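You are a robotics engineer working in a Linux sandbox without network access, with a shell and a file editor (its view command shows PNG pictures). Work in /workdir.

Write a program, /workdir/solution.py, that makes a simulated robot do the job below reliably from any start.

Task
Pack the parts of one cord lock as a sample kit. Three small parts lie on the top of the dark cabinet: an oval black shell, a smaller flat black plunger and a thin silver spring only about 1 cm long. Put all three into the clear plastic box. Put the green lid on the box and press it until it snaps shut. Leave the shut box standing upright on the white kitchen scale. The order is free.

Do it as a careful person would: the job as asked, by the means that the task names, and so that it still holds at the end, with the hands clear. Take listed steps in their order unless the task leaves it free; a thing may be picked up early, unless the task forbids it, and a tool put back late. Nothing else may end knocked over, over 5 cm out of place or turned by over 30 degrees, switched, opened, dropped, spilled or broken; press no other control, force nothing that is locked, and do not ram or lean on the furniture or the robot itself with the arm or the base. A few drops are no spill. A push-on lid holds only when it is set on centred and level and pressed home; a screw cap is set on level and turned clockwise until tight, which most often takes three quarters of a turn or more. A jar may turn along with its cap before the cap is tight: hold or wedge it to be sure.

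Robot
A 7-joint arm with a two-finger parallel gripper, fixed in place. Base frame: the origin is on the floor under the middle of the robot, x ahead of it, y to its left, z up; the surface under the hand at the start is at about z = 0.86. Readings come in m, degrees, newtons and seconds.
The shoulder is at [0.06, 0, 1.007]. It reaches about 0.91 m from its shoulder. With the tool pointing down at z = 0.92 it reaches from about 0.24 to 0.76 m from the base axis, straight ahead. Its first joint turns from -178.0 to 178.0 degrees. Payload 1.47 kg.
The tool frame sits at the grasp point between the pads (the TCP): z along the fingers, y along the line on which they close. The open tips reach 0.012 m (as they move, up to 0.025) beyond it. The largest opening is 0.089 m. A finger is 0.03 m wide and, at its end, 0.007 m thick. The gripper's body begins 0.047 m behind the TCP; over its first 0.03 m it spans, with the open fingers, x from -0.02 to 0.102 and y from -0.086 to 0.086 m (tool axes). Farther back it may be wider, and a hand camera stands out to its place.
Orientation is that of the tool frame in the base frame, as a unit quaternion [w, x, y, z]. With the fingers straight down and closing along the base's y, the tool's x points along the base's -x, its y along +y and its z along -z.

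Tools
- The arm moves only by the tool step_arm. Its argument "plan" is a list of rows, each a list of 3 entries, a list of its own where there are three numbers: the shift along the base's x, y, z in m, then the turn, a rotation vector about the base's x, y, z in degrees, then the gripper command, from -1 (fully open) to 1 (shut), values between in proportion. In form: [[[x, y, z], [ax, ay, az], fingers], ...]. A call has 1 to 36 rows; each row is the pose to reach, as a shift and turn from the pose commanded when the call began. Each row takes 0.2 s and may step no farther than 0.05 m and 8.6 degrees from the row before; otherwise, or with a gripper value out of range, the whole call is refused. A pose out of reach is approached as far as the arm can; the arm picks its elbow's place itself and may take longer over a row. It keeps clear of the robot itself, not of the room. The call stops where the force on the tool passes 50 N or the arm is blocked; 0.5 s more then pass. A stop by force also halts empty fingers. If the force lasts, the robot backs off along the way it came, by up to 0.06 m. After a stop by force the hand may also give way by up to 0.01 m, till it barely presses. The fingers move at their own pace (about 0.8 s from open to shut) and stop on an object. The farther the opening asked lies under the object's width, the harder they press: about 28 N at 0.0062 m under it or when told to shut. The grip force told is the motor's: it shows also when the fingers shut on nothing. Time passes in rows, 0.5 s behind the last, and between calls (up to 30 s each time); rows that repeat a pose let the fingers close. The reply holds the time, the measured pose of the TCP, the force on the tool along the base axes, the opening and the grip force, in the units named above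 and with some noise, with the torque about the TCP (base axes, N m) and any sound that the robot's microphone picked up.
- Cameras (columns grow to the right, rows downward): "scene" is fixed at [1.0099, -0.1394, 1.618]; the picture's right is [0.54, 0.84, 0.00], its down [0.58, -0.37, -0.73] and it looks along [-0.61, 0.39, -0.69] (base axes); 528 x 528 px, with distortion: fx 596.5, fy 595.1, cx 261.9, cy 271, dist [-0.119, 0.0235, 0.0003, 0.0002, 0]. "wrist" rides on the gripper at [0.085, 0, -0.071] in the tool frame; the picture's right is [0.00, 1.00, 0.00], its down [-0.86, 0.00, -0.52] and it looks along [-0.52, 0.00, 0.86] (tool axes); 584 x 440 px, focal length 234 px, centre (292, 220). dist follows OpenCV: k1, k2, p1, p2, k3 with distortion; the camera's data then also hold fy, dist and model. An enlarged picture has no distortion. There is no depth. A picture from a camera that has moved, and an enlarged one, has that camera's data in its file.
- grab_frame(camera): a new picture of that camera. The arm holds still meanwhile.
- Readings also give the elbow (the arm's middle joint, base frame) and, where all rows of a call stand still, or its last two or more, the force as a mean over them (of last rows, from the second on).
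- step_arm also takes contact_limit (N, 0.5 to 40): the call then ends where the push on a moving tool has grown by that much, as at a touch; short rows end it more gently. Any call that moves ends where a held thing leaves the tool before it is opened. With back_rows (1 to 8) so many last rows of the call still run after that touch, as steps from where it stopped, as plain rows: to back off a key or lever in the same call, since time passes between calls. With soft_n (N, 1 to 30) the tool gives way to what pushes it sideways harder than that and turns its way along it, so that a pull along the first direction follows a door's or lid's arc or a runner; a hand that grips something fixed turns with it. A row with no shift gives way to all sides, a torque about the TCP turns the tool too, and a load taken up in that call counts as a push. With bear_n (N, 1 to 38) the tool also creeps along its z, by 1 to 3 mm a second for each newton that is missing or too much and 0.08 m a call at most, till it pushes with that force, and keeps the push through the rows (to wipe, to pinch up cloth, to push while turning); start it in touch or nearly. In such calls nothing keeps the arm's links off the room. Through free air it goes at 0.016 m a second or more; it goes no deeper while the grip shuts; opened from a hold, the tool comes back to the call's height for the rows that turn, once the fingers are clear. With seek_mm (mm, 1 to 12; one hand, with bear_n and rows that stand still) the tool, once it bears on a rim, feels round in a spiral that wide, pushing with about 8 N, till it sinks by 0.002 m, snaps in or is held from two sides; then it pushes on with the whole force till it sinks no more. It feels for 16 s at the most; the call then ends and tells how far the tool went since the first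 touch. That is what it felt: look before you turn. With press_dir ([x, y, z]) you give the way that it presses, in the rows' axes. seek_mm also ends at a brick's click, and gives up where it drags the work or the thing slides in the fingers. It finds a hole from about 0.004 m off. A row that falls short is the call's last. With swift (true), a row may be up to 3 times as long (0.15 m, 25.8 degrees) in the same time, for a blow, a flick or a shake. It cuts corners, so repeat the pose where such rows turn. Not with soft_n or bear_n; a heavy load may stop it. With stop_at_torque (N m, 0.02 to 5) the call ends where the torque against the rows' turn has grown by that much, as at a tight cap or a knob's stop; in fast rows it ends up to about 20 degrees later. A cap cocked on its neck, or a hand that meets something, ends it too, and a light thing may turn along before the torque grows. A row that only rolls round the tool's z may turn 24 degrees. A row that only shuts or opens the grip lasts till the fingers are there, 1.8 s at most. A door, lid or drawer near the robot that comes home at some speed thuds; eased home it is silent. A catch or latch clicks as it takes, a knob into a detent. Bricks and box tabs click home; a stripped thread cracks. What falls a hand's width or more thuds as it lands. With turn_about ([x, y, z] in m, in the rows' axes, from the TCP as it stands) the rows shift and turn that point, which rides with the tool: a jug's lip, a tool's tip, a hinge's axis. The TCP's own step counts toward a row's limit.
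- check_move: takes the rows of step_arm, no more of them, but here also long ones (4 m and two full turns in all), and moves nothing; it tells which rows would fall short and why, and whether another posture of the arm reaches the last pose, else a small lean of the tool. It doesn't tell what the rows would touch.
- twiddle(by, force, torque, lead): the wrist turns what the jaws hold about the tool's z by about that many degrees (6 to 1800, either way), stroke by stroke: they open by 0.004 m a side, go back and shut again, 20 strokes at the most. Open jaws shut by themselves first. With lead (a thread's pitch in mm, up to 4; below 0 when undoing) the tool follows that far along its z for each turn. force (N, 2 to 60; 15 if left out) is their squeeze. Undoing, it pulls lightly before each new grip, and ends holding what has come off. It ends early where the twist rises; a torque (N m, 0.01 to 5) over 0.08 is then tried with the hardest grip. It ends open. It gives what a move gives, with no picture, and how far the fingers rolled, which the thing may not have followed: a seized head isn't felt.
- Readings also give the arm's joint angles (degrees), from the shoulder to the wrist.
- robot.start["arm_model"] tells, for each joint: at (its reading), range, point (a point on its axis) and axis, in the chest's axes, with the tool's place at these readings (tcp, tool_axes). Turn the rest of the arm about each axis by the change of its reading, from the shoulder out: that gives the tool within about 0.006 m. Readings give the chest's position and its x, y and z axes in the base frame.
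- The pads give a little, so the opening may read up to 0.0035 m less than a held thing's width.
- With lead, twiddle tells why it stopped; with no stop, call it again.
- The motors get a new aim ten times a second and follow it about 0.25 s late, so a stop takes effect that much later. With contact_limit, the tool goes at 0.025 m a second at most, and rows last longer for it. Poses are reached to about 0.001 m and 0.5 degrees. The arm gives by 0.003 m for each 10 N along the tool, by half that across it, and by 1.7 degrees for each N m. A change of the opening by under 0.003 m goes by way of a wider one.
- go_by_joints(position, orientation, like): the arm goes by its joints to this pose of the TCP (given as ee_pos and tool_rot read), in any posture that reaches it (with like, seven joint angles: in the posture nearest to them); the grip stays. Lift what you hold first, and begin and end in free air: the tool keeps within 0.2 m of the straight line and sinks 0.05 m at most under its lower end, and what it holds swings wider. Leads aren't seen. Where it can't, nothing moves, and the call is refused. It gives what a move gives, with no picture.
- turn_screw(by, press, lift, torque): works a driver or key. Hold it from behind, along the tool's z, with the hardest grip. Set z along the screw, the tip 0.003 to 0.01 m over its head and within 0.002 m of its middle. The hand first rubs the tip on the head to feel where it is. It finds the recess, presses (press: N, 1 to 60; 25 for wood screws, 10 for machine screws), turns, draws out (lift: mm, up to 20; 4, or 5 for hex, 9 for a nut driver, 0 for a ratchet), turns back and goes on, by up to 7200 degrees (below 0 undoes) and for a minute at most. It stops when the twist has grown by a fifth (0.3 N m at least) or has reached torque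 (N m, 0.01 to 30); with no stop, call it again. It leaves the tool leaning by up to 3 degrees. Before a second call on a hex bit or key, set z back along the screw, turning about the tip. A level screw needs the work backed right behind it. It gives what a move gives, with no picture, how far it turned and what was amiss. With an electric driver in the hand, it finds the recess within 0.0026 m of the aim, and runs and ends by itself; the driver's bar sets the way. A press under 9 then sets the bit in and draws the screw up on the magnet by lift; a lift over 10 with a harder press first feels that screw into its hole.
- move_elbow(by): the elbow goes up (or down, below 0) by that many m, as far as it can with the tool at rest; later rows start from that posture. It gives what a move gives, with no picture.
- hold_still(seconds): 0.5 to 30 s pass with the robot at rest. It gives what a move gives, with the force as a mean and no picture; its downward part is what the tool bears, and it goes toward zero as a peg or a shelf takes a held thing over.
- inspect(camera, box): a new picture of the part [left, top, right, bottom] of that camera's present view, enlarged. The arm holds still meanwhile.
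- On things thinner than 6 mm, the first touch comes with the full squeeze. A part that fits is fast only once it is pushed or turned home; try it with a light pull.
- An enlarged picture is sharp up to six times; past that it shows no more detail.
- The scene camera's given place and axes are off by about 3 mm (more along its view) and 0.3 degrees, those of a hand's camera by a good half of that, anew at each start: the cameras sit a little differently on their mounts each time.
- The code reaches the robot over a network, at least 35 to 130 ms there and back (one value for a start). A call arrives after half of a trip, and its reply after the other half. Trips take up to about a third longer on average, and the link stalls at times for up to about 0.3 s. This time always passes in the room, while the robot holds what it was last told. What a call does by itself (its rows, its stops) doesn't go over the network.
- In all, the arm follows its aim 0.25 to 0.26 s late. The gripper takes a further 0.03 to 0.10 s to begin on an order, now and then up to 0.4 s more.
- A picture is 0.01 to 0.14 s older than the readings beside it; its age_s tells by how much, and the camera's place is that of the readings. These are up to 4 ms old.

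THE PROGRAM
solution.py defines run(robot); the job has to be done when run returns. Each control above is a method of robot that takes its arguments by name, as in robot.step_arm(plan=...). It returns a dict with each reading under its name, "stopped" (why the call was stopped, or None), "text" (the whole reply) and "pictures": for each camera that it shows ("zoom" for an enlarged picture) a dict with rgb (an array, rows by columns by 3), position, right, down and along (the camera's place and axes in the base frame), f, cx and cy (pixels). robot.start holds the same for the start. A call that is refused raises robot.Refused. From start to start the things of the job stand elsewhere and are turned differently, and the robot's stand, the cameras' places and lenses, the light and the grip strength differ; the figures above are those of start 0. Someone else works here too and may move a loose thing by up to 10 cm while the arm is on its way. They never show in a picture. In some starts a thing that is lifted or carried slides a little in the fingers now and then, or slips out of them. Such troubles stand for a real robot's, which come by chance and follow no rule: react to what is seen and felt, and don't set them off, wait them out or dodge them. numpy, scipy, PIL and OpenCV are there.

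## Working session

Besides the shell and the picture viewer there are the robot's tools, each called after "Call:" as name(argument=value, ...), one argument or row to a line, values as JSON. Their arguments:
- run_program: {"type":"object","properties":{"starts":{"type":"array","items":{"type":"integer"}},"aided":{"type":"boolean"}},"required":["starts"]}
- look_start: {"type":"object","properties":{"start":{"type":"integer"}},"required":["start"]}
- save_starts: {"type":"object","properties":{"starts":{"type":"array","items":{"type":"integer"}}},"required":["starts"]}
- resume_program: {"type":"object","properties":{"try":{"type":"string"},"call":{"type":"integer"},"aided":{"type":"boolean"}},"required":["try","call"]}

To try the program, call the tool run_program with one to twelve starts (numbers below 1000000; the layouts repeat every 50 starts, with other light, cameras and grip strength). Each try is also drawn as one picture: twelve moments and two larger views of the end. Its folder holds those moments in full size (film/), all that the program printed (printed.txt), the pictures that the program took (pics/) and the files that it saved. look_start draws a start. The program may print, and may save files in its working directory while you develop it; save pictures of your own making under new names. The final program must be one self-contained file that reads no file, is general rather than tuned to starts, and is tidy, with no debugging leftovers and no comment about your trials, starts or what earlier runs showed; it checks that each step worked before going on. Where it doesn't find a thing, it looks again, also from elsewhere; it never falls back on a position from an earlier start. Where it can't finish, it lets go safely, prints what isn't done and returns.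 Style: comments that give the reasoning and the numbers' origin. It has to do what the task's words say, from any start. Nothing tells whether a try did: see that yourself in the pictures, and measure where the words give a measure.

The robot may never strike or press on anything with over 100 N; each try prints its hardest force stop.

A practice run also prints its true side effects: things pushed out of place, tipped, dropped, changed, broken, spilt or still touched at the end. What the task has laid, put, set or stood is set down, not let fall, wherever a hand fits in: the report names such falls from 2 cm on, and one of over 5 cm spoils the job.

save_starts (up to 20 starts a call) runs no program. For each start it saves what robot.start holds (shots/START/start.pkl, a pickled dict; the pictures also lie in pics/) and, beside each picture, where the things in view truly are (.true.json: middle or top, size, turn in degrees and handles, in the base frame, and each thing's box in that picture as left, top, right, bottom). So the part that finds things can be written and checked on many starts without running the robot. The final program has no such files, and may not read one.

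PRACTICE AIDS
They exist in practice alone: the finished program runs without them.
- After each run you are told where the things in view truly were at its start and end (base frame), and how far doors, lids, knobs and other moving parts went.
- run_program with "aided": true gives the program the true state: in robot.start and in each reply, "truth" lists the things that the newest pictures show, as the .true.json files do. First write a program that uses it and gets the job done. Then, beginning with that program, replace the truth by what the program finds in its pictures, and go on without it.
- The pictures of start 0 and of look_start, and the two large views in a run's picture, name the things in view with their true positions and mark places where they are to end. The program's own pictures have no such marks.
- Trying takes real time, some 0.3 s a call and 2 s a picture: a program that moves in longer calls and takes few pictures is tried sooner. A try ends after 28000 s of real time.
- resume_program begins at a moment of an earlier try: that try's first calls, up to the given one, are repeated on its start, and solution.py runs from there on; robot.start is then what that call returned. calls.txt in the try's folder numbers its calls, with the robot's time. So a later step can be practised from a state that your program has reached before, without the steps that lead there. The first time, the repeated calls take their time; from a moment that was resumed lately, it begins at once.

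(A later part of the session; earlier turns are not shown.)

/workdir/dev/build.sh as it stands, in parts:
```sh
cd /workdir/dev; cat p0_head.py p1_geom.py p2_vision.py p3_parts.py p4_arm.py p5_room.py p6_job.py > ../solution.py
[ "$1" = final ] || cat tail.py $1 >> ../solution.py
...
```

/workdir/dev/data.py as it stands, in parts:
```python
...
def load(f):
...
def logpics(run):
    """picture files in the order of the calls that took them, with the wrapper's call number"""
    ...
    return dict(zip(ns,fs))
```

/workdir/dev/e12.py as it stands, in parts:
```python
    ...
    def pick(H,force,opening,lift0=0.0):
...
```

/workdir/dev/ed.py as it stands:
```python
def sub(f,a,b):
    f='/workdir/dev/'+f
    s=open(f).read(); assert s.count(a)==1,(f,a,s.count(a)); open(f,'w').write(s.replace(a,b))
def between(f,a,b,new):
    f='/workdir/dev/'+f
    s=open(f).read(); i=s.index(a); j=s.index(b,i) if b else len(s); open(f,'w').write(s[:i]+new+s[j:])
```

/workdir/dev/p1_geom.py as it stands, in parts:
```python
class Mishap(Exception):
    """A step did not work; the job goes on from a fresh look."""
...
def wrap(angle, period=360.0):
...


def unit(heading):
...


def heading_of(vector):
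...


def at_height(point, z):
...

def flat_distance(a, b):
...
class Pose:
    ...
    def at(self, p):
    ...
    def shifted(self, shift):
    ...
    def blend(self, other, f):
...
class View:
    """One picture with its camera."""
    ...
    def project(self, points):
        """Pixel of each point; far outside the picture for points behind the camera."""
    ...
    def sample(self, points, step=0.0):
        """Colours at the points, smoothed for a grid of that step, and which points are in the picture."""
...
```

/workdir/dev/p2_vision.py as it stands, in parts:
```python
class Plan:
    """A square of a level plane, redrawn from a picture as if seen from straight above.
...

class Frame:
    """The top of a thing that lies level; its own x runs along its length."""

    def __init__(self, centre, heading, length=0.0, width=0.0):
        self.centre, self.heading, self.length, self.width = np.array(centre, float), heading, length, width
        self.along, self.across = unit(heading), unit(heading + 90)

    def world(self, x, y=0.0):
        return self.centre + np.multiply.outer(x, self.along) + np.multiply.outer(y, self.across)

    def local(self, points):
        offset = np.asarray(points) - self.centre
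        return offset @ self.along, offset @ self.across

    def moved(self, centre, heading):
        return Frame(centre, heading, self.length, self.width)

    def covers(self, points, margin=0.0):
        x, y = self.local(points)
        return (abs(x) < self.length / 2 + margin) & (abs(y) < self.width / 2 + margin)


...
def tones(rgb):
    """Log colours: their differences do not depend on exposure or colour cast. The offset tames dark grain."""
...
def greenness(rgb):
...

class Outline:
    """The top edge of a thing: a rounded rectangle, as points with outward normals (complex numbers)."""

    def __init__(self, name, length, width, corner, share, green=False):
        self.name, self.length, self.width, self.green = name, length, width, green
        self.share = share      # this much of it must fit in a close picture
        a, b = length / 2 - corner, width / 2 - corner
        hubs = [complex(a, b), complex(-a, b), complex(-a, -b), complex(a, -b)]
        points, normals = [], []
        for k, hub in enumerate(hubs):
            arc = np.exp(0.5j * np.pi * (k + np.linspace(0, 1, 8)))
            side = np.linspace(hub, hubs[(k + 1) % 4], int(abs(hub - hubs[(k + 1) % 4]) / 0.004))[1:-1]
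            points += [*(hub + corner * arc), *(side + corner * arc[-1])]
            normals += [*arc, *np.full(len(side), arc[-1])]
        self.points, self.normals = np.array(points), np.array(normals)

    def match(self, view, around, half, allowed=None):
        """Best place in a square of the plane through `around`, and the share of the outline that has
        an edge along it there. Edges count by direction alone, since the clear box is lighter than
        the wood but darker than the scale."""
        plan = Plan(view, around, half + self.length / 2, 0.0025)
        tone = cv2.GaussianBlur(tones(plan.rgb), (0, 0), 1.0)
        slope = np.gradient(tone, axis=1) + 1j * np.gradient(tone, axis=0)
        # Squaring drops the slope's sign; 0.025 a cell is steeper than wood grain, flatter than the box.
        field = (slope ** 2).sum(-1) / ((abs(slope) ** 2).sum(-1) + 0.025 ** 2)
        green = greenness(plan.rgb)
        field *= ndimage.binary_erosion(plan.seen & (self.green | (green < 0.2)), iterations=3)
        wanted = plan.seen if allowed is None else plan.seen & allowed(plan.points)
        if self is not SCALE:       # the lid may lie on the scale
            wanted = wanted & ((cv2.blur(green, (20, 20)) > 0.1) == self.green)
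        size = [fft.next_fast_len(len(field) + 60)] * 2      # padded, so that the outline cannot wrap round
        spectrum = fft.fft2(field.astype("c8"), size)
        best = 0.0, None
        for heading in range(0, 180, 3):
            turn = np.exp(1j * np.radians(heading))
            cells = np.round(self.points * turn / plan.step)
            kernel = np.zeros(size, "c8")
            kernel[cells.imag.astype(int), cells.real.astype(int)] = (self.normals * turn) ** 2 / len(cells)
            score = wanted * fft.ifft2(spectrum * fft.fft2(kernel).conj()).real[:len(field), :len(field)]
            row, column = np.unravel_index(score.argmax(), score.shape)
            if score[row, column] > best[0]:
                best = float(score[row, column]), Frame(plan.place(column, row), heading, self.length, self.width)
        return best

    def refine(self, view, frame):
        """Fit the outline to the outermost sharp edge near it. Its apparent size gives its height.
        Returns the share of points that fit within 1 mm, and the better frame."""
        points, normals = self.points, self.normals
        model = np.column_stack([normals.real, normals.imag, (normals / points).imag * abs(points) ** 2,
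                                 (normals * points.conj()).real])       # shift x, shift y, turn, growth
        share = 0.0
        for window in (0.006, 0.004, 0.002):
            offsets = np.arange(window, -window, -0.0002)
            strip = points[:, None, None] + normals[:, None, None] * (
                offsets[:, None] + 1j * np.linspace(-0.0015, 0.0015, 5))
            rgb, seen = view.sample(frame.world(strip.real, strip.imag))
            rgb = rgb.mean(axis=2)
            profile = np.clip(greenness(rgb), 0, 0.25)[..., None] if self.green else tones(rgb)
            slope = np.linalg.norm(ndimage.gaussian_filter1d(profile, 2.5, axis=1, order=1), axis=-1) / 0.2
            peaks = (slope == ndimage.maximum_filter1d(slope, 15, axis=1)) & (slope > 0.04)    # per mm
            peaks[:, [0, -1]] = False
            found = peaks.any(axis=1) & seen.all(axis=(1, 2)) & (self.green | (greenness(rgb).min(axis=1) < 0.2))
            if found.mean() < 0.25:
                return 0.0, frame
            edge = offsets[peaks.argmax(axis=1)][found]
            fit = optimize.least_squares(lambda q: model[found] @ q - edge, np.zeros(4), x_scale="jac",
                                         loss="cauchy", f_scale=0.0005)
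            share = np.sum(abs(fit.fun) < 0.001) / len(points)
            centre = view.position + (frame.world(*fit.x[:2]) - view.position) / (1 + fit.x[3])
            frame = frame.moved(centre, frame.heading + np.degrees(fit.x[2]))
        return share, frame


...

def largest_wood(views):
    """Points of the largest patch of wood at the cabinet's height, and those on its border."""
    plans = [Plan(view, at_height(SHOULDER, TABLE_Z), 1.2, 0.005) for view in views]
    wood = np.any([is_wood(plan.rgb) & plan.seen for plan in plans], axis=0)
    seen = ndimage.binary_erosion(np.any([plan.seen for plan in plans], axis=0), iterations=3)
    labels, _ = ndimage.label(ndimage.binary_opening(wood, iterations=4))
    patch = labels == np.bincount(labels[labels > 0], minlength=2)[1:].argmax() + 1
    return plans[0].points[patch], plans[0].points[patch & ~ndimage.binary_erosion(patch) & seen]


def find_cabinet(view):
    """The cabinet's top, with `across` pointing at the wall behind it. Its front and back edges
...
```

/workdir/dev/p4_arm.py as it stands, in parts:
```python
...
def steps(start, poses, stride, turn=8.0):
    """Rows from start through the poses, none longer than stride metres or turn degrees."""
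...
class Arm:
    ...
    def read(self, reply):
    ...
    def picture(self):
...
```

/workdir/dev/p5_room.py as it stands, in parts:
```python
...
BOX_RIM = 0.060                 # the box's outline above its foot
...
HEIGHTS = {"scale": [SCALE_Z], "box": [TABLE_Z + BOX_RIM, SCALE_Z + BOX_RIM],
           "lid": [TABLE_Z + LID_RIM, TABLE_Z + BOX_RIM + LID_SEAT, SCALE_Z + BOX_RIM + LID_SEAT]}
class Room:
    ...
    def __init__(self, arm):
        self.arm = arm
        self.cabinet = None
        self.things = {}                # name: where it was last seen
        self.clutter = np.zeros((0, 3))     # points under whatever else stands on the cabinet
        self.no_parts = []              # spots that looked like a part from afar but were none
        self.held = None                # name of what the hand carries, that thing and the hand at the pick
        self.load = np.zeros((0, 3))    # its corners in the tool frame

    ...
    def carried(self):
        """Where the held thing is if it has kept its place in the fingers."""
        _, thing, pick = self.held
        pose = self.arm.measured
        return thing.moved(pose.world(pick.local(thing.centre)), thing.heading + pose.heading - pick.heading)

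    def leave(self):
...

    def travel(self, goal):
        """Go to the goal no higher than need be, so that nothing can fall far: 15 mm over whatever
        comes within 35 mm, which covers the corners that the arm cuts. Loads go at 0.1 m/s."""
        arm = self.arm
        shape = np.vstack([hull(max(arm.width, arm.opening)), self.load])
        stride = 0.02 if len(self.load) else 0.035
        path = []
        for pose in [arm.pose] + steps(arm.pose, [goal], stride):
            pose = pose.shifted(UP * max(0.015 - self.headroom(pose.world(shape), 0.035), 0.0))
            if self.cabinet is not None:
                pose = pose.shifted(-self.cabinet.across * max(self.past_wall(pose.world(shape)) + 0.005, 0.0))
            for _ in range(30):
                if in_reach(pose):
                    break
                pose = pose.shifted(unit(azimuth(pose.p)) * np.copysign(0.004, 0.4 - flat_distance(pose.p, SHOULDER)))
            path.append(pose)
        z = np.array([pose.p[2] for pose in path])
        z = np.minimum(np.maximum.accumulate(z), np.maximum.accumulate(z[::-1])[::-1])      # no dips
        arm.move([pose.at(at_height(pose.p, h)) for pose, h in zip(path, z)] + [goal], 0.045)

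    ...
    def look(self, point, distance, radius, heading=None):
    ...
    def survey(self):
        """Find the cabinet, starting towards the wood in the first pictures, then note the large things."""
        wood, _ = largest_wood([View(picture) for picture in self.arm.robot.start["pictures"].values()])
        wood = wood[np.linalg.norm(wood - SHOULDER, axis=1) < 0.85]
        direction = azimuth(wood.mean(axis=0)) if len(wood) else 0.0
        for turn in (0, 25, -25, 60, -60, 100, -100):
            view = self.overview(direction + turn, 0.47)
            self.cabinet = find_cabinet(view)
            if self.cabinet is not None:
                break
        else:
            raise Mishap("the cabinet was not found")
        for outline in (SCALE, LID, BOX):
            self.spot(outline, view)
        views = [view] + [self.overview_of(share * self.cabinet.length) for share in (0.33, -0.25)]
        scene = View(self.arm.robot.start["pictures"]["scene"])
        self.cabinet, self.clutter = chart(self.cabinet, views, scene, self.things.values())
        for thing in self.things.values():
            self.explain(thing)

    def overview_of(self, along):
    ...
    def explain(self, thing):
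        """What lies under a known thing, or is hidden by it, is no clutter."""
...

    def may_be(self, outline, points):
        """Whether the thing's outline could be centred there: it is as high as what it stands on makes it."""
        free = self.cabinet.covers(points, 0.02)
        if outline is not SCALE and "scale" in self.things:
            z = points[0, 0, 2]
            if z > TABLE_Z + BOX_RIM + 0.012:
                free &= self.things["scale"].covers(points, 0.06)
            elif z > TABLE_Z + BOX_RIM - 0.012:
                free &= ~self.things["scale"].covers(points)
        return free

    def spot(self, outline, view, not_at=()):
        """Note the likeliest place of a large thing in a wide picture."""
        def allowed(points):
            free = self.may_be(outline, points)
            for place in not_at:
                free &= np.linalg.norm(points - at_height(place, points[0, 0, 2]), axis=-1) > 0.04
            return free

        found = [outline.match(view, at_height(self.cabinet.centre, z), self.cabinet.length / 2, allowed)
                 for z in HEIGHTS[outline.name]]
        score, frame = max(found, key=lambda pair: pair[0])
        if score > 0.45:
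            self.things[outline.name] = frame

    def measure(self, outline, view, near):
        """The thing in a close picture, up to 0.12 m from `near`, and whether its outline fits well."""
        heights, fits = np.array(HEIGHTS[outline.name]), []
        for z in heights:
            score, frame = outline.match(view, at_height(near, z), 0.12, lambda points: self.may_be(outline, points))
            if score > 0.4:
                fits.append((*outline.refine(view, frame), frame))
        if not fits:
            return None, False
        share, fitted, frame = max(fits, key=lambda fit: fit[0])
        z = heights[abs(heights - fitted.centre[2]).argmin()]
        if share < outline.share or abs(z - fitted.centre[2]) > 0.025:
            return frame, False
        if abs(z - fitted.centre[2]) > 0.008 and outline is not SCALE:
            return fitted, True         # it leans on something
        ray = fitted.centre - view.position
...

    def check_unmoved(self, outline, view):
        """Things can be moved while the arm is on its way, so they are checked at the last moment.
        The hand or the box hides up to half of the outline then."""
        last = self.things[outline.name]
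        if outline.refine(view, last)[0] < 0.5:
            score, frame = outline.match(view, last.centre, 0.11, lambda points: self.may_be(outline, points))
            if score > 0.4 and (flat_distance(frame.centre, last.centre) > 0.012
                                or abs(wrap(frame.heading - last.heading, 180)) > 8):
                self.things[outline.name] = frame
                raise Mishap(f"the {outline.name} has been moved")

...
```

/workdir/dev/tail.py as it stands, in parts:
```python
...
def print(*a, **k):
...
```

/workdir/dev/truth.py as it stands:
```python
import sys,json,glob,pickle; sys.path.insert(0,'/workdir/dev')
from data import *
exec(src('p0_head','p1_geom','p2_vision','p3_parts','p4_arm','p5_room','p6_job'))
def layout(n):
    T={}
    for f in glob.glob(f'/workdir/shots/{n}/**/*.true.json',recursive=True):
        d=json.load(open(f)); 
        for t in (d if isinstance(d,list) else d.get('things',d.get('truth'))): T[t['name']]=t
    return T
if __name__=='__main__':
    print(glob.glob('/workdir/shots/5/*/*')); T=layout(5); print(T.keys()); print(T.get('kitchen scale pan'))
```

View /workdir/dev/m.png

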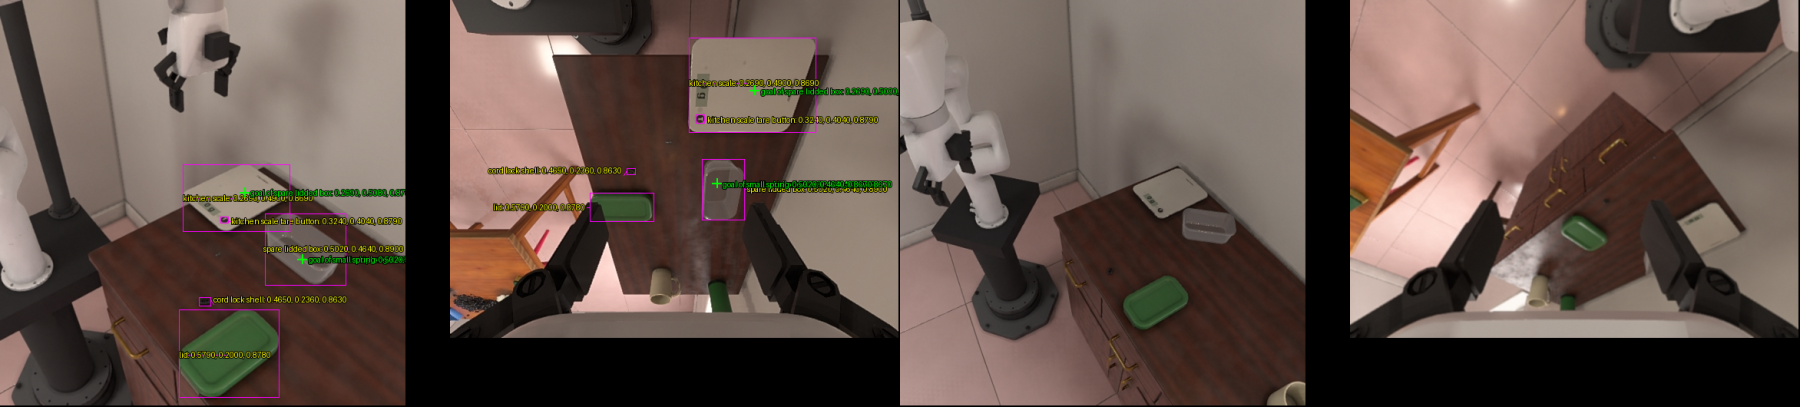

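View /workdir/runs/029_start9/film.png

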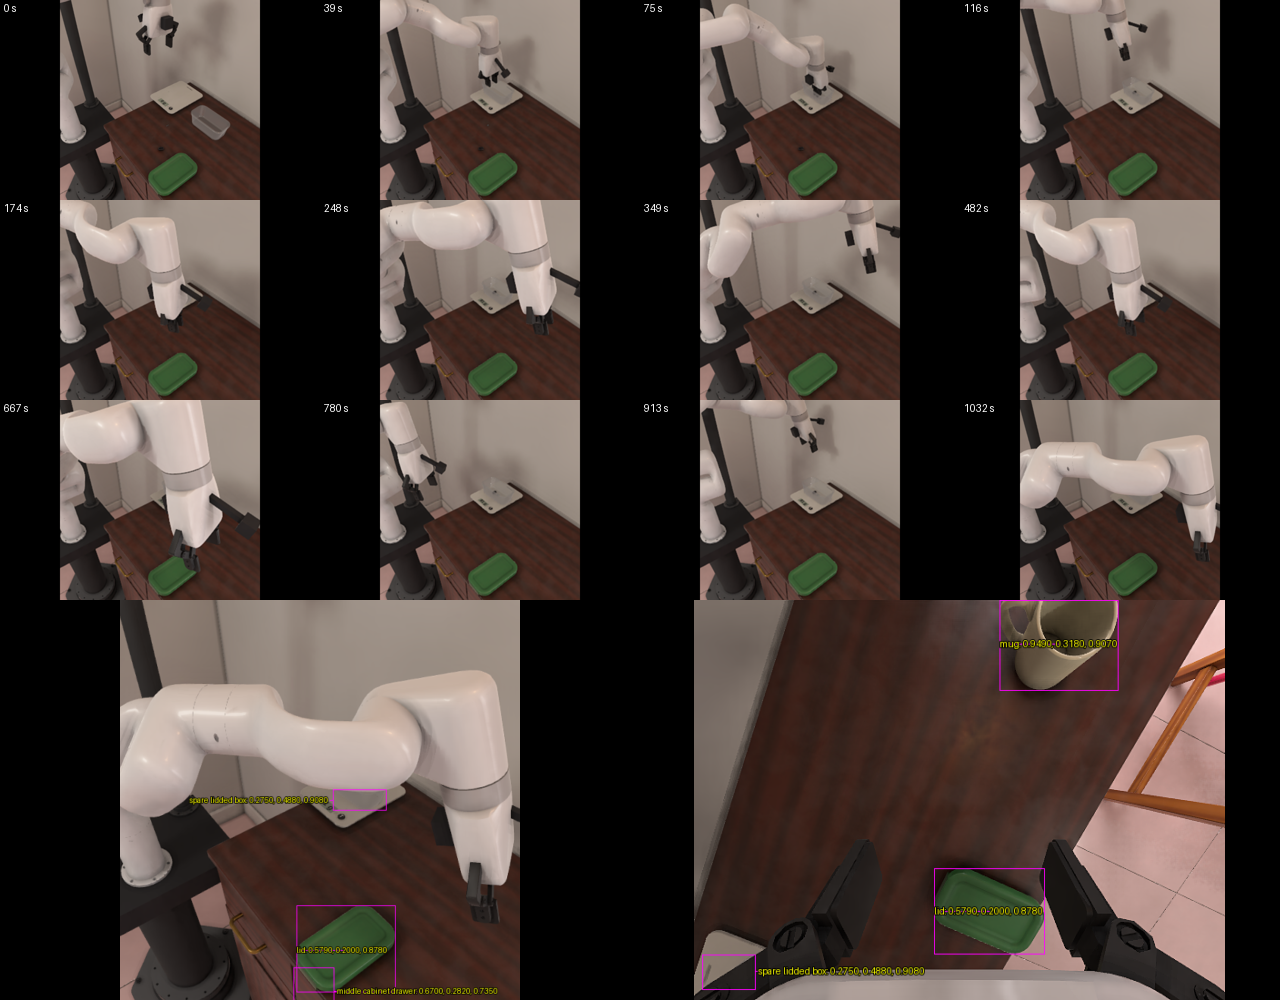

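```bash
cd /workdir/dev; python - <<'EOF'
from ed import *
between('p2_vision.py','def find_cabinet','def chart','''def find_cabinet(view):
    """The cabinet's top, with `across` pointing at the wall behind it. Its front and back edges are
    the best pair of straight parallel borders of the wood that lie 0.45 to 0.6 m apart. None if there is none."""
    points, border = largest_wood([view])
    best = 30 * 30, None        # each at least 30 cells long
    for heading in np.arange(0, 180, 0.5):
        counts = np.bincount(((border @ unit(heading + 90) + 2) / 0.005).astype(int), minlength=800)
        counts = np.convolve(counts, [0.5, 1, 0.5], "same")
        for depth in range(90, 121):
            pairs = counts[:-depth] * counts[depth:]
            if pairs.max() > best[0]:
                best = pairs.max(), (heading, (pairs.argmax() + depth / 2 + 0.5) * 0.005 - 2, depth * 0.005)
    if best[1] is None:
        return None
    heading, middle, depth = best[1]
    along = points @ unit(heading)
    centre = unit(heading) * (along.min() + along.max()) / 2 + unit(heading + 90) * middle + UP * TABLE_Z
    away = unit(heading + 90) @ (centre - SHOULDER) > 0
    return Frame(centre, heading if away else heading + 180, np.ptp(along), depth)


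''')
EOF
cat > t_cab4.py <<'EOF'
from truth import *
import time
for d in sorted(glob.glob('/workdir/runs/02[789]_start*'))+sorted(glob.glob('/workdir/runs/010_start*')):
    run=os.path.basename(d); L=logpics(run); k=[k for k in sorted(L) if 'wrist' in L[k]]
    if not k: continue
    T=layout(int(run.split('start')[1])); v=View(load(L[k[0]])); t=time.time(); c=find_cabinet(v)
    if c is None: print(run,'None',end=' | '); continue
    x,y=c.local(np.array(T['lid']['centre'])) if 'lid' in T else (0,0)
    print(run[1:3],run[9:],f"{wrap(c.heading-T['kitchen scale pan']['yaw']):.1f} w{c.width:.3f} l{c.length:.2f} back{c.width/2-y:.3f}",end=' | ')
print(time.time()-t)
EOF
python t_cab4.py
```

```text
27 0 0.0 w0.520 l0.92 back0.443 | 27 1 0.0 w0.520 l0.93 back0.260 | 27 2 0.0 w0.525 l1.00 back0.263 | 27 3 0.0 w0.520 l0.91 back0.437 | 27 4 0.0 w0.520 l0.68 back0.260 | 27 5 0.5 w0.535 l0.92 back0.453 | 27 6 0.0 w0.520 l0.87 back0.260 | 27 7 0.5 w0.520 l0.92 back0.443 | 28 0 0.0 w0.520 l0.92 back0.443 | 28 1 0.0 w0.520 l0.69 back0.260 | 28 12 0.0 w0.515 l0.88 back0.438 | 28 3 0.0 w0.520 l0.91 back0.437 | 28 5 0.5 w0.535 l0.92 back0.453 | 28 6 0.5 w0.525 l0.86 back0.263 | 28 8 0.0 w0.520 l0.92 back0.404 | 28 9 0.0 w0.525 l1.09 back0.448 | 29 10 0.0 w0.520 l0.92 back0.442 | 29 11 0.0 w0.520 l0.89 back0.260 | 29 12 0.0 w0.515 l0.89 back0.438 | 29 13 0.0 w0.520 l0.91 back0.260 | 29 14 0.0 w0.530 l1.10 back0.265 | 29 15 0.0 w0.520 l0.67 back0.448 | 29 16 0.0 w0.520 l0.92 back0.443 | 29 2 0.0 w0.525 l1.00 back0.263 | 29 4 0.0 w0.520 l0.93 back0.260 | 29 5 0.5 w0.535 l0.92 back0.453 | 29 7 0.5 w0.525 l0.92 back0.448 | 29 9 0.0 w0.525 l1.09 back0.448 | 10 1 0.0 w0.520 l0.90 back0.260 | 10 10 0.0 w0.520 l0.82 back0.442 | 10 12 0.0 w0.460 l0.92 back0.437 | 10 16 0.0 w0.525 l0.90 back0.448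 | 10 19 0.5 w0.520 l0.91 back0.442 | 10 2 0.0 w0.525 l0.89 back0.263 | 10 3 0.0 w0.515 l0.90 back0.437 | 10 4 0.0 w0.525 l0.87 back0.263 | 10 5 0.5 w0.530 l0.92 back0.453 | 10 7 0.5 w0.525 l0.92 back0.448 | 10 8 0.0 w0.520 l0.83 back0.409 | 10 9 -0.5 w0.520 l0.80 back0.442 | 0.05546736717224121
```

```bash
cd /workdir/dev; cat > t_box.py <<'EOF'
from truth import *
import re
def boxcases(prefixes,per=7):
    for pre in prefixes:
      for d in sorted(glob.glob(f'/workdir/runs/{pre}_start*')):
        run=os.path.basename(d); L=logpics(run); lines=open(d+'/log.txt').read().split('\n'); truth=None; calls={}
        for l in lines:
            m=re.search(r'refine box ([\d.]+) \(([-\d.]+),([-\d.]+),([\d.]+)\) h([-\d.]+).*along ([-\d.]+) across ([-\d.]+) yaw ([-\d.]+) tilt (\d+) z \[([\d.]+), ([\d.]+)',l)
            if m:
                s,x,y,z,h,a,c,yaw,tilt,z0,z1=map(float,m.groups()); f=Frame([x,y,z1-0.001],h)
                truth=f.world(-a/1000,-c/1000); calls[int(l[1:4])]=truth
            elif 'match box' in l and truth is not None: calls.setdefault(int(l[1:4]),truth)
            elif 'match box' in l: calls[int(l[1:4])]=None
        first=next(v for v in calls.values() if v is not None); k=0; kinds={}
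        for n,t in calls.items():
            t=first if t is None else t
            v=View(load(L[n])); u,w=v.project(t); wide='wrist' in L[n]
            if not(40<u<544 and 40<w<(250 if wide else 400)): continue
            key=(wide,t[2]>0.93); kinds[key]=kinds.get(key,0)+1
            if kinds[key]<=(per if key[1] else 2): yield run,n,v,t,wide
def field_of(plan,lo,hi):
    tone = cv2.GaussianBlur(tones(plan.rgb), (0, 0), 1.0)
    slope = np.gradient(tone, axis=1) + 1j * np.gradient(tone, axis=0)
    power=(abs(slope) ** 2).sum(-1)
    field = (slope ** 2).sum(-1) / (power + lo ** 2)
    if hi: field=field/(1+(ndimage.maximum_filter(power,5)/hi**2)**2)
    return field*ndimage.binary_erosion(plan.seen & (greenness(plan.rgb) < 0.2), iterations=3)
def scores(plan,field):
    size = [fft.next_fast_len(len(field) + 60)] * 2; spectrum = fft.fft2(field.astype("c8"), size); best=np.zeros(field.shape)
    for heading in range(0, 180, 3):
        turn = np.exp(1j * np.radians(heading)); cells = np.round(BOX.points * turn / plan.step); kernel = np.zeros(size, "c8")
        kernel[cells.imag.astype(int), cells.real.astype(int)] = (BOX.normals * turn) ** 2 / len(cells)
        best=np.maximum(best,fft.ifft2(spectrum * fft.fft2(kernel).conj()).real[:len(field), :len(field)])
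    return best
if __name__=='__main__':
    V=[(0.025,0),(0.012,0),(0.012,0.5),(0.008,0.5),(0.012,0.4)]; R={}
    for run,n,v,t,wide in boxcases(['029','028'],4):
        plan=Plan(v,t,0.35 if wide else 0.2,0.0025); near=np.linalg.norm(plan.points-t,axis=-1)
        row=[]
        for lo,hi in V:
            s=scores(plan,field_of(plan,lo,hi)); row.append((s[near<0.008].max(),s[near>0.025].max()))
        R.setdefault((wide,t[2]>0.93),[]).append(row)
    for k,r in R.items():
        r=np.array(r); print('wide' if k[0] else 'zoom','scale' if k[1] else 'wood',len(r))
        for i,p in enumerate(V): print('  ',p,'true min/med',r[:,i,0].min().round(2),np.median(r[:,i,0]).round(2),'false med/max',np.median(r[:,i,1]).round(2),r[:,i,1].max().round(2),'margin',np.sort(r[:,i,0]-r[:,i,1])[:4].round(2))
EOF
time python t_box.py
```

```text
wide wood 32
   (0.025, 0) true min/med 0.61 0.87 false med/max 0.59 0.67 margin [-0.    0.03  0.08  0.1 ]
   (0.012, 0) true min/med 0.62 0.88 false med/max 0.61 0.7 margin [0.02 0.05 0.09 0.1 ]
   (0.012, 0.5) true min/med 0.48 0.67 false med/max 0.54 0.62 margin [0.   0.01 0.03 0.05]
   (0.008, 0.5) true min/med 0.48 0.67 false med/max 0.55 0.64 margin [-0.    0.    0.01  0.05]
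   (0.012, 0.4) true min/med 0.37 0.53 false med/max 0.51 0.58 margin [-0.07 -0.06 -0.04 -0.04]
zoom wood 24
   (0.025, 0) true min/med 0.52 0.98 false med/max 0.6 0.66 margin [0.03 0.18 0.22 0.33]
   (0.012, 0) true min/med 0.53 0.99 false med/max 0.62 0.69 margin [0.01 0.19 0.22 0.3 ]
   (0.012, 0.5) true min/med 0.43 0.76 false med/max 0.51 0.58 margin [0.01 0.13 0.16 0.19]
   (0.008, 0.5) true min/med 0.43 0.76 false med/max 0.52 0.6 margin [-0.    0.13  0.16  0.18]
   (0.012, 0.4) true min/med 0.34 0.59 false med/max 0.43 0.51 margin [-0.05  0.04  0.08  0.1 ]
zoom scale 80
   (0.025, 0) true min/med 0.59 0.67 false med/max 0.47 0.66 margin [0.01 0.02 0.03 0.03]
   (0.012, 0) true min/med 0.74 0.8 false med/max 0.52 0.7 margin [0.1  0.11 0.11 0.12]
   (0.012, 0.5) true min/med 0.64 0.72 false med/max 0.48 0.59 margin [0.14 0.15 0.16 0.16]
   (0.008, 0.5) true min/med 0.68 0.76 false med/max 0.51 0.63 margin [0.15 0.15 0.16 0.17]
   (0.012, 0.4) true min/med 0.57 0.69 false med/max 0.47 0.6 margin [0.12 0.13 0.13 0.14]
wide scale 10
   (0.025, 0) true min/med 0.39 0.44 false med/max 0.57 0.72 margin [-0.17 -0.15 -0.14 -0.14]
   (0.012, 0) true min/med 0.55 0.61 false med/max 0.64 0.76 margin [-0.12 -0.11 -0.09 -0.08]
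   (0.012, 0.5) true min/med 0.48 0.55 false med/max 0.56 0.62 margin [-0.08 -0.07 -0.07 -0.03]
   (0.008, 0.5) true min/med 0.56 0.61 false med/max 0.6 0.69 margin [-0.09 -0.04 -0.03 -0.02]
   (0.012, 0.4) true min/med 0.45 0.55 false med/max 0.55 0.62 margin [-0.09 -0.09 -0.09 -0.04]
real	0m43.622s
user	0m43.284s
sys	0m0.283s
```

```bash
cd /workdir/dev; cat > t_box2.py <<'EOF'
from t_box import *
long=abs(BOX.normals.real)<1e-6; long&=abs(BOX.points.real)<0.055; end=(abs(BOX.normals.imag)<1e-6)&(abs(BOX.points.imag)<0.019)
print(long.sum(),end.sum(),len(long))
def scores(plan,field,wl):
    w=np.where(long,wl,1.0); w/=w.sum()
    size = [fft.next_fast_len(len(field) + 60)] * 2; spectrum = fft.fft2(field.astype("c8"), size); best=np.zeros(field.shape)
    for heading in range(0, 180, 3):
        turn = np.exp(1j * np.radians(heading)); cells = np.round(BOX.points * turn / plan.step); kernel = np.zeros(size, "c8")
        kernel[cells.imag.astype(int), cells.real.astype(int)] = (BOX.normals * turn) ** 2 *w
        best=np.maximum(best,fft.ifft2(spectrum * fft.fft2(kernel).conj()).real[:len(field), :len(field)])
    return best
V=[(0.012,0,0.3),(0.012,0.8,0.3),(0.008,0.8,0.3),(0.008,0,0.3),(0.008,0.8,0.15)]; R={}
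for run,n,v,t,wide in boxcases(['029','028'],4):
    plan=Plan(v,t,0.35 if wide else 0.2,0.0025); near=np.linalg.norm(plan.points-t,axis=-1)
    row=[]
    for lo,hi,wl in V:
        s=scores(plan,field_of(plan,lo,hi),wl); row.append((s[near<0.008].max(),s[near>0.025].max()))
    R.setdefault((wide,t[2]>0.93),[]).append(row)
    if row[2][0]-row[2][1]<0.08: print(run,n,wide,t.round(3),np.round(row[2],2))
for k,r in R.items():
    r=np.array(r); print('wide' if k[0] else 'zoom','scale' if k[1] else 'wood',len(r))
    for i,p in enumerate(V): print('  ',p,'true min/med',r[:,i,0].min().round(2),np.median(r[:,i,0]).round(2),'false med/max',np.median(r[:,i,1]).round(2),r[:,i,1].max().round(2),'margin',np.sort(r[:,i,0]-r[:,i,1])[:4].round(2))
EOF
time python t_box2.py
```

```text
52 14 98
029_start10 18 False [0.492 0.556 0.92 ] [0.49 0.43]
029_start10 22 True [0.492 0.556 0.92 ] [0.49 0.51]
029_start12 13 True [0.736 0.076 0.92 ] [0.61 0.53]
029_start12 81 True [0.629 0.42  0.938] [0.5  0.58]
029_start12 87 True [0.629 0.42  0.938] [0.54 0.58]
029_start12 103 True [0.629 0.42  0.938] [0.5  0.56]
029_start12 113 True [0.629 0.42  0.938] [0.5  0.57]
029_start2 121 True [ 0.589 -0.352  0.938] [0.62 0.6 ]
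029_start2 165 True [ 0.589 -0.352  0.938] [0.62 0.6 ]
028_start12 90 True [0.629 0.42  0.938] [0.55 0.58]
028_start12 94 True [0.629 0.42  0.938] [0.57 0.55]
wide wood 32
   (0.012, 0, 0.3) true min/med 0.5 0.81 false med/max 0.57 0.7 margin [-0.11  0.05  0.06  0.1 ]
   (0.012, 0.8, 0.3) true min/med 0.49 0.78 false med/max 0.5 0.59 margin [-0.01  0.07  0.1   0.13]
   (0.008, 0.8, 0.3) true min/med 0.49 0.8 false med/max 0.51 0.6 margin [-0.01  0.08  0.11  0.13]
   (0.008, 0, 0.3) true min/med 0.5 0.82 false med/max 0.58 0.7 margin [-0.11  0.06  0.07  0.11]
   (0.008, 0.8, 0.15) true min/med 0.45 0.8 false med/max 0.53 0.6 margin [-0.06 -0.03  0.04  0.05]
zoom wood 24
   (0.012, 0, 0.3) true min/med 0.51 0.99 false med/max 0.48 0.59 margin [0.07 0.3  0.3  0.4 ]
   (0.012, 0.8, 0.3) true min/med 0.49 0.94 false med/max 0.47 0.58 margin [0.07 0.29 0.29 0.37]
   (0.008, 0.8, 0.3) true min/med 0.49 0.95 false med/max 0.49 0.6 margin [0.06 0.28 0.29 0.35]
   (0.008, 0, 0.3) true min/med 0.51 0.99 false med/max 0.5 0.61 margin [0.06 0.3  0.3  0.38]
   (0.008, 0.8, 0.15) true min/med 0.49 0.94 false med/max 0.48 0.57 margin [0.07 0.31 0.31 0.38]
zoom scale 80
   (0.012, 0, 0.3) true min/med 0.71 0.76 false med/max 0.51 0.59 margin [0.15 0.17 0.18 0.19]
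   (0.012, 0.8, 0.3) true min/med 0.69 0.73 false med/max 0.46 0.55 margin [0.19 0.19 0.2  0.2 ]
   (0.008, 0.8, 0.3) true min/med 0.71 0.76 false med/max 0.48 0.59 margin [0.17 0.18 0.18 0.18]
   (0.008, 0, 0.3) true min/med 0.74 0.78 false med/max 0.53 0.59 margin [0.18 0.19 0.19 0.2 ]
   (0.008, 0.8, 0.15) true min/med 0.69 0.74 false med/max 0.5 0.58 margin [0.14 0.15 0.15 0.16]
wide scale 10
   (0.012, 0, 0.3) true min/med 0.44 0.53 false med/max 0.58 0.65 margin [-0.13 -0.12 -0.12 -0.06]
   (0.012, 0.8, 0.3) true min/med 0.44 0.5 false med/max 0.55 0.58 margin [-0.1  -0.09 -0.09 -0.06]
   (0.008, 0.8, 0.3) true min/med 0.5 0.56 false med/max 0.57 0.6 margin [-0.08 -0.08 -0.06 -0.03]
   (0.008, 0, 0.3) true min/med 0.5 0.59 false med/max 0.59 0.66 margin [-0.1  -0.09 -0.08 -0.02]
   (0.008, 0.8, 0.15) true min/med 0.46 0.53 false med/max 0.58 0.6 margin [-0.13 -0.11 -0.1  -0.07]
real	0m43.710s
user	0m43.528s
sys	0m0.247s
```

```bash
cd /workdir/dev; mkdir -p bak && cp p*.py bak/ && python - <<'EOF'
from ed import *
between('p1_geom.py','class Frame:','    def world(self, x','''class Frame:
    """The top of a thing; its own x runs along its length. It is level unless `up` says otherwise."""

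    def __init__(self, centre, heading, length=0.0, width=0.0, up=UP):
        self.centre, self.heading, self.length, self.width = np.array(centre, float), heading, length, width
        along = unit(heading) - UP * (unit(heading) @ up) / up[2]
        self.along, self.up = along / np.linalg.norm(along), up
        self.across = np.cross(up, self.along)
        self.tilt = np.degrees(np.arccos(min(up[2], 1.0)))

''')
sub('p1_geom.py','''    def moved(self, centre, heading):
        return Frame(centre, heading, self.length, self.width)
''','''    def moved(self, centre, turn=np.eye(3)):
        return Frame(centre, heading_of(turn @ self.along), self.length, self.width, turn @ self.up)

    def raised(self, height):
        return self.moved(self.centre + UP * height)
''')
between('p2_vision.py','class Outline:','def largest_wood','''class Outline:
    """The top edge of a thing: a rounded rectangle, as points with outward normals (complex numbers).
    A side weighs no more than a corner, or any two parallel edges would make half an outline."""

    def __init__(self, name, length, width, corner, share):
        self.name, self.length, self.width, self.green = name, length, width, name == "lid"
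        self.share = share      # this much of it must fit in a close picture
        a, b = length / 2 - corner, width / 2 - corner
        hubs = [complex(a, b), complex(-a, b), complex(-a, -b), complex(a, -b)]
        points, normals, weights = [], [], []
        for hub, next_hub, k in zip(hubs, np.roll(hubs, -1), range(4)):
            arc = np.exp(0.5j * np.pi * (k + np.linspace(0, 1, 8)))
            side = np.linspace(hub, next_hub, int(abs(hub - next_hub) / 0.004))[1:-1]
            points += [*(hub + corner * arc), *(side + corner * arc[-1])]
            normals += [*arc, *np.full(len(side), arc[-1])]
            weights += [1 / 64] * 8 + [1 / 8 / len(side)] * len(side)
        self.points, self.normals, self.weights = np.array(points), np.array(normals), np.array(weights)

    def match(self, view, around, half, allowed):
        """Best place in a square of the plane through `around`, and the share of the outline that has
        an edge along it there. Edges count by direction alone, since the clear box is lighter than
        the wood but darker than the scale."""
        plan = Plan(view, around, half + self.length / 2, 0.0025)
        tone = cv2.GaussianBlur(tones(plan.rgb), (0, 0), 1.0)
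        slope = np.gradient(tone, axis=1) + 1j * np.gradient(tone, axis=0)
        power = (abs(slope) ** 2).sum(-1)
        # Squaring drops the slope's sign. The box makes slopes of 0.02 to 0.4 a cell, white on wood of 0.8.
        field = (slope ** 2).sum(-1) / (power + 0.012 ** 2)
        if self is BOX:
            field /= 1 + (ndimage.maximum_filter(power, 5) / 0.8 ** 2) ** 2
        green = greenness(plan.rgb)
        field *= ndimage.binary_erosion(plan.seen & (self.green | (green < 0.2)), iterations=3)
        wanted = plan.seen & allowed(plan.points)
        if self is not SCALE:       # the lid may lie on the scale
            wanted &= (cv2.blur(green, (20, 20)) > 0.1) == self.green
        size = [fft.next_fast_len(len(field) + 60)] * 2      # padded, so that the outline cannot wrap round
        spectrum = fft.fft2(field.astype("c8"), size)
        best = 0.0, None
        for heading in range(0, 180, 3):
            turn = np.exp(1j * np.radians(heading))
            cells = np.round(self.points * turn / plan.step)
            kernel = np.zeros(size, "c8")
            np.add.at(kernel, (cells.imag.astype(int), cells.real.astype(int)), (self.normals * turn) ** 2 * self.weights)
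            score = wanted * fft.ifft2(spectrum * fft.fft2(kernel).conj()).real[:len(field), :len(field)]
            row, column = np.unravel_index(score.argmax(), score.shape)
            if score[row, column] > best[0]:
                best = float(score[row, column]), Frame(plan.place(column, row), heading, self.length, self.width)
        return best

    def refine(self, view, frame, tilting=False):
        """Fit the outline to the outermost sharp edge near it. Its apparent size gives its height, and its
        apparent shape its tilt. Returns the share that fits within 1 mm, and the better frame."""
        free = [0, 1, 2, 3, 4, 5] if tilting else [0, 1, 2, 5]      # shifts and turns along the base's axes
        wide = (0.02, 0.015, 0.01) * (tilting and self.green)       # nothing else is green, so it can search far
        for window in (*wide, 0.006, 0.004, 0.002):
            offsets = np.arange(window, -window, -0.0002)
            strip = self.points[:, None, None] + self.normals[:, None, None] * (
                offsets[:, None] + 1j * np.linspace(-0.0015, 0.0015, 5))
            rgb, seen = view.sample(frame.world(strip.real, strip.imag))
            rgb = rgb.mean(axis=2)
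            profile = np.clip(greenness(rgb), 0, 0.25)[..., None] if self.green else tones(rgb)
            slope = np.linalg.norm(ndimage.gaussian_filter1d(profile, 2.5, axis=1, order=1), axis=-1) / 0.2
            peaks = (slope == ndimage.maximum_filter1d(slope, 15, axis=1)) & (slope > 0.04)    # per mm
            peaks[:, [0, -1]] = False
            found = peaks.any(axis=1) & seen.all(axis=(1, 2)) & (self.green | (greenness(rgb).min(axis=1) < 0.2))
            if found.mean() < 0.25:
                return 0.0, frame
            edge = offsets[peaks.argmax(axis=1)][found]
            points, normals = (frame.world(c.real, c.imag)[found] - frame.centre for c in (self.points, self.normals))
            rays = points + frame.centre - view.position
            # A point seems to move outwards both by moving so and by rising towards the camera.
            pull = normals - np.outer((normals * rays).sum(axis=1) / (rays @ frame.up), frame.up)
            model = np.hstack([pull, np.cross(points, pull)])[:, free]
            fit = optimize.least_squares(lambda q: model @ q - edge, np.zeros(len(free)), x_scale="jac",
                                         loss="cauchy", f_scale=window / 8 if window > 0.006 else 0.0005)
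            change = np.zeros(6)
            change[free] = np.clip(fit.x, -0.3, 0.3)
            frame = frame.moved(frame.centre + change[:3], Rotation.from_rotvec(change[3:]).as_matrix())
        return self.weights[found] @ (abs(fit.fun) < 0.001), frame


BOX = Outline("box", 0.162, 0.090, 0.025, 0.75)
LID = Outline("lid", 0.170, 0.098, 0.029, 0.6)
SCALE = Outline("scale", 0.220, 0.170, 0.018, 0.5)       # the box hides part of its edge


''')
sub('p5_room.py','''        pose = self.arm.measured
        return thing.moved(pose.world(pick.local(thing.centre)), thing.heading + pose.heading - pick.heading)
''','''        pose = self.arm.measured
        return thing.moved(pose.world(pick.local(thing.centre)), pose.R @ pick.R.T)
''')
between('p5_room.py','    def may_be(self','    def check_unmoved','''    def may_be(self, outline, points):
        """Whether the thing's outline could be centred there: the box is as high as what it stands on makes it."""
        free = self.cabinet.covers(points, 0.02)
        if outline is BOX and "scale" in self.things:
            scale, high = self.things["scale"], points[0, 0, 2] > TABLE_Z + BOX_RIM + 0.01
            free &= scale.covers(points, 0.06) if high else ~scale.covers(points)
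        return free

    def spot(self, outline, view, not_at=()):
        """The likeliest place of a large thing in a wide picture, or None."""
        def allowed(points):
            free = self.may_be(outline, points)
            for place in not_at:
                free &= np.linalg.norm(points - at_height(place, points[0, 0, 2]), axis=-1) > 0.04
            return free

        found = [outline.match(view, at_height(self.cabinet.centre, z), self.cabinet.length / 2, allowed)
                 for z in HEIGHTS[outline.name]]
        score, frame = max(found, key=lambda pair: pair[0])
        return frame if score > 0.4 else None

    def measure(self, outline, view, near):
        """The thing in a close picture, up to 0.12 m from `near`, and whether its outline fits well."""
        heights = np.array(HEIGHTS[outline.name])
        found = [outline.match(view, at_height(near, z), 0.12, lambda points: self.may_be(outline, points))
                 for z in heights]
        score, rough = max(found, key=lambda pair: pair[0])
        starts = [frame for score, frame in found if score > 0.25]
        if not starts:
            return None, False
        share, level = max((outline.refine(view, frame) for frame in starts), key=lambda fit: fit[0])
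        z = heights[abs(heights - level.centre[2]).argmin()]
        if outline is not SCALE and (share < 0.95 or abs(z - level.centre[2]) > 0.006):
            fit, leaning = max((outline.refine(view, frame, True) for frame in starts + [level]), key=lambda fit: fit[0])
            if fit >= max(share, outline.share) and 3 < leaning.tilt < 60 and -0.01 < leaning.centre[2] - heights[0] < 0.09:
                return leaning, True
        if share < outline.share or abs(z - level.centre[2]) > 0.025:
            return rough, False
        ray = level.centre - view.position      # the known height is surer than the apparent size
        return level.moved(view.position + ray * (z - view.position[2]) / ray[2]), True

    def guesses(self, outline):
        """Where a thing may be: where it was last seen, on the scale, or where wide pictures from several places suggest."""
        if outline.name in self.things:
            yield self.things[outline.name].centre
        if outline is not SCALE:
            yield at_height(self.things["scale"].centre, HEIGHTS[outline.name][-1])
        tried = []
        for along in (0.0, -0.25, 0.25, 0.0):
            frame = self.spot(outline, self.overview_of(along), tried)
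            if frame is not None:
                tried.append(frame.centre)
                yield frame.centre

    def locate(self, outline, distance=0.3, heading=None):
        """Look closely at each guess until the thing is in the middle of a picture. Returns it and that picture."""
        for place in self.guesses(outline):
            for _ in range(3):
                view = self.look(place, distance, outline.length / 2 + 0.05, heading)
                frame, good = self.measure(outline, view, place)
                if frame is None or flat_distance(frame.centre, place) < 0.03:
                    break
                place = frame.centre
            if good:
                self.things[outline.name] = frame
                self.explain(frame)
                return frame, view
        raise Mishap(f"the {outline.name} was not found")

''')
sub('p5_room.py','''            self.spot(outline, view)
''','''            frame = self.spot(outline, view)
            if frame is not None:
                self.things[outline.name] = frame
''')
sub('p5_room.py','''    def travel(self, goal):''','''    def way_to(self, goal):
        """Poses that lead to the goal. A load goes round the scale's button and display, and stays over
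        the cabinet and off the lid, so that it lands where it can be taken again if it should slip."""
        start = self.arm.pose
        if self.held is None:
            return [goal]
        ends = [pose.world(self.load.mean(axis=0)) for pose in (start, goal)]
        clear = 0.03 + self.held[1].width / 2
        # The strip with the controls lies from 0.07 to 0.128 m before the pan's middle.
        turns = [self.pan.world(side * (0.085 + clear), y) for side in (1, -1) for y in (-0.03, -0.128 - clear)]
        strip = Frame(self.pan.world(0.0, -0.088 - clear / 2), self.pan.heading, 0.16 + 2 * clear, 0.07 + clear)

        def legs(route):
            points = np.array([at_height(point, TABLE_Z) for point in (ends[0], *route, ends[1])])
            return np.linspace(points[:-1], points[1:], 30), np.linalg.norm(np.diff(points, axis=0), axis=1)

        def cost(route):
            points, lengths = legs(route)
            bad = strip.covers(points) | ~self.cabinet.covers(points)
            if "lid" in self.things:
                bad |= self.things["lid"].covers(points)
            return lengths @ (1 + 8 * bad.mean(axis=0))

        route = min((route for count in range(3) for route in itertools.permutations(turns, count)), key=cost)
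        lengths = np.cumsum(legs(route)[1]) + 1e-6
        poses = [start.blend(goal, length / lengths[-1]) for length in lengths[:-1]]
        return [pose.shifted(at_height(turn - pose.world(self.load.mean(axis=0)), 0.0))
                for pose, turn in zip(poses, route)] + [goal]

    def travel(self, goal):''')
sub('p5_room.py','steps(arm.pose, [goal], stride):','steps(arm.pose, self.way_to(goal), stride):')
sub('p5_room.py','''        self.things = {} ''','''        self.pan = None                 # the weighing pan, with `across` pointing away from its controls
        self.things = {} ''')
EOF
cat > t_meas.py <<'EOF'
from t_box import *
class R(Room):
    def __init__(s): s.things={}; s.cabinet=Frame([0,0,0],0,9,9)
import time
res={}
for pre in ('029','028'):
  for d in sorted(glob.glob(f'/workdir/runs/{pre}_start*')):
    run=os.path.basename(d); L=logpics(run); seen={}; room=R()
    for l in open(d+'/log.txt'):
        m=re.search(r'refine (\w+) ([\d.]+) \(([-\d.]+),([-\d.]+),([\d.]+)\) h([-\d.]+).*along ([-\d.]+) across ([-\d.]+) yaw ([-\d.]+) tilt (\d+) z \[([\d.]+), ([\d.]+)',l)
        if not m: continue
        name=m.group(1); s,x,y,z,h,a,c,yaw,tilt,z0,z1=map(float,m.groups()[1:]); n=int(l[1:4]); o={'box':BOX,'lid':LID,'scale':SCALE}[name]
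        t=Frame([x,y,z1-0.002],h).world(-a/1000,-c/1000); v=View(load(L[n])); u,w=v.project(t); key=(name,round(z1,2),tilt>2)
        if 'wrist' in L[n] or not(200<u<384 and 130<w<310) or n in seen.get(key,[]) or len(seen.get(key,[]))>=3: continue
        seen.setdefault(key,[]).append(n); f,good=room.measure(o,v,t)
        res.setdefault(key,[]).append((flat_distance(f.centre,t)*1000,good,f.tilt,o.refine(v,f)[0],o.refine(v,f,True)[1].tilt))
        if not good or flat_distance(f.centre,t)>0.007 or f.tilt>0.1: print(run,n,key,np.round(res[key][-1],2),f.centre[2].round(4))
for k,r in sorted(res.items()): r=np.array(r); print(k,len(r),'err max',r[:,0].max().round(1),'good',r[:,1].mean(),'share',r[:,3].min().round(2),np.median(r[:,3]).round(2),'free tilt',np.median(r[:,4]).round(1),r[:,4].max().round(1))
EOF
time python t_meas.py
```

```text
Traceback (most recent call last):
  File "<stdin>", line 2, in <module>
  File "/workdir/dev/ed.py", line 6, in between
    s=open(f).read(); i=s.index(a); j=s.index(b,i) if b else len(s); open(f,'w').write(s[:i]+new+s[j:])
                        ~~~~~~~^^^
ValueError: substring not found
Traceback (most recent call last):
  File "/workdir/dev/t_meas.py", line 16, in <module>
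    res.setdefault(key,[]).append((flat_distance(f.centre,t)*1000,good,f.tilt,o.refine(v,f)[0],o.refine(v,f,True)[1].tilt))
                                                                       ^^^^^^
AttributeError: 'Frame' object has no attribute 'tilt'

real	0m0.792s
user	0m0.749s
sys	0m0.107s
```

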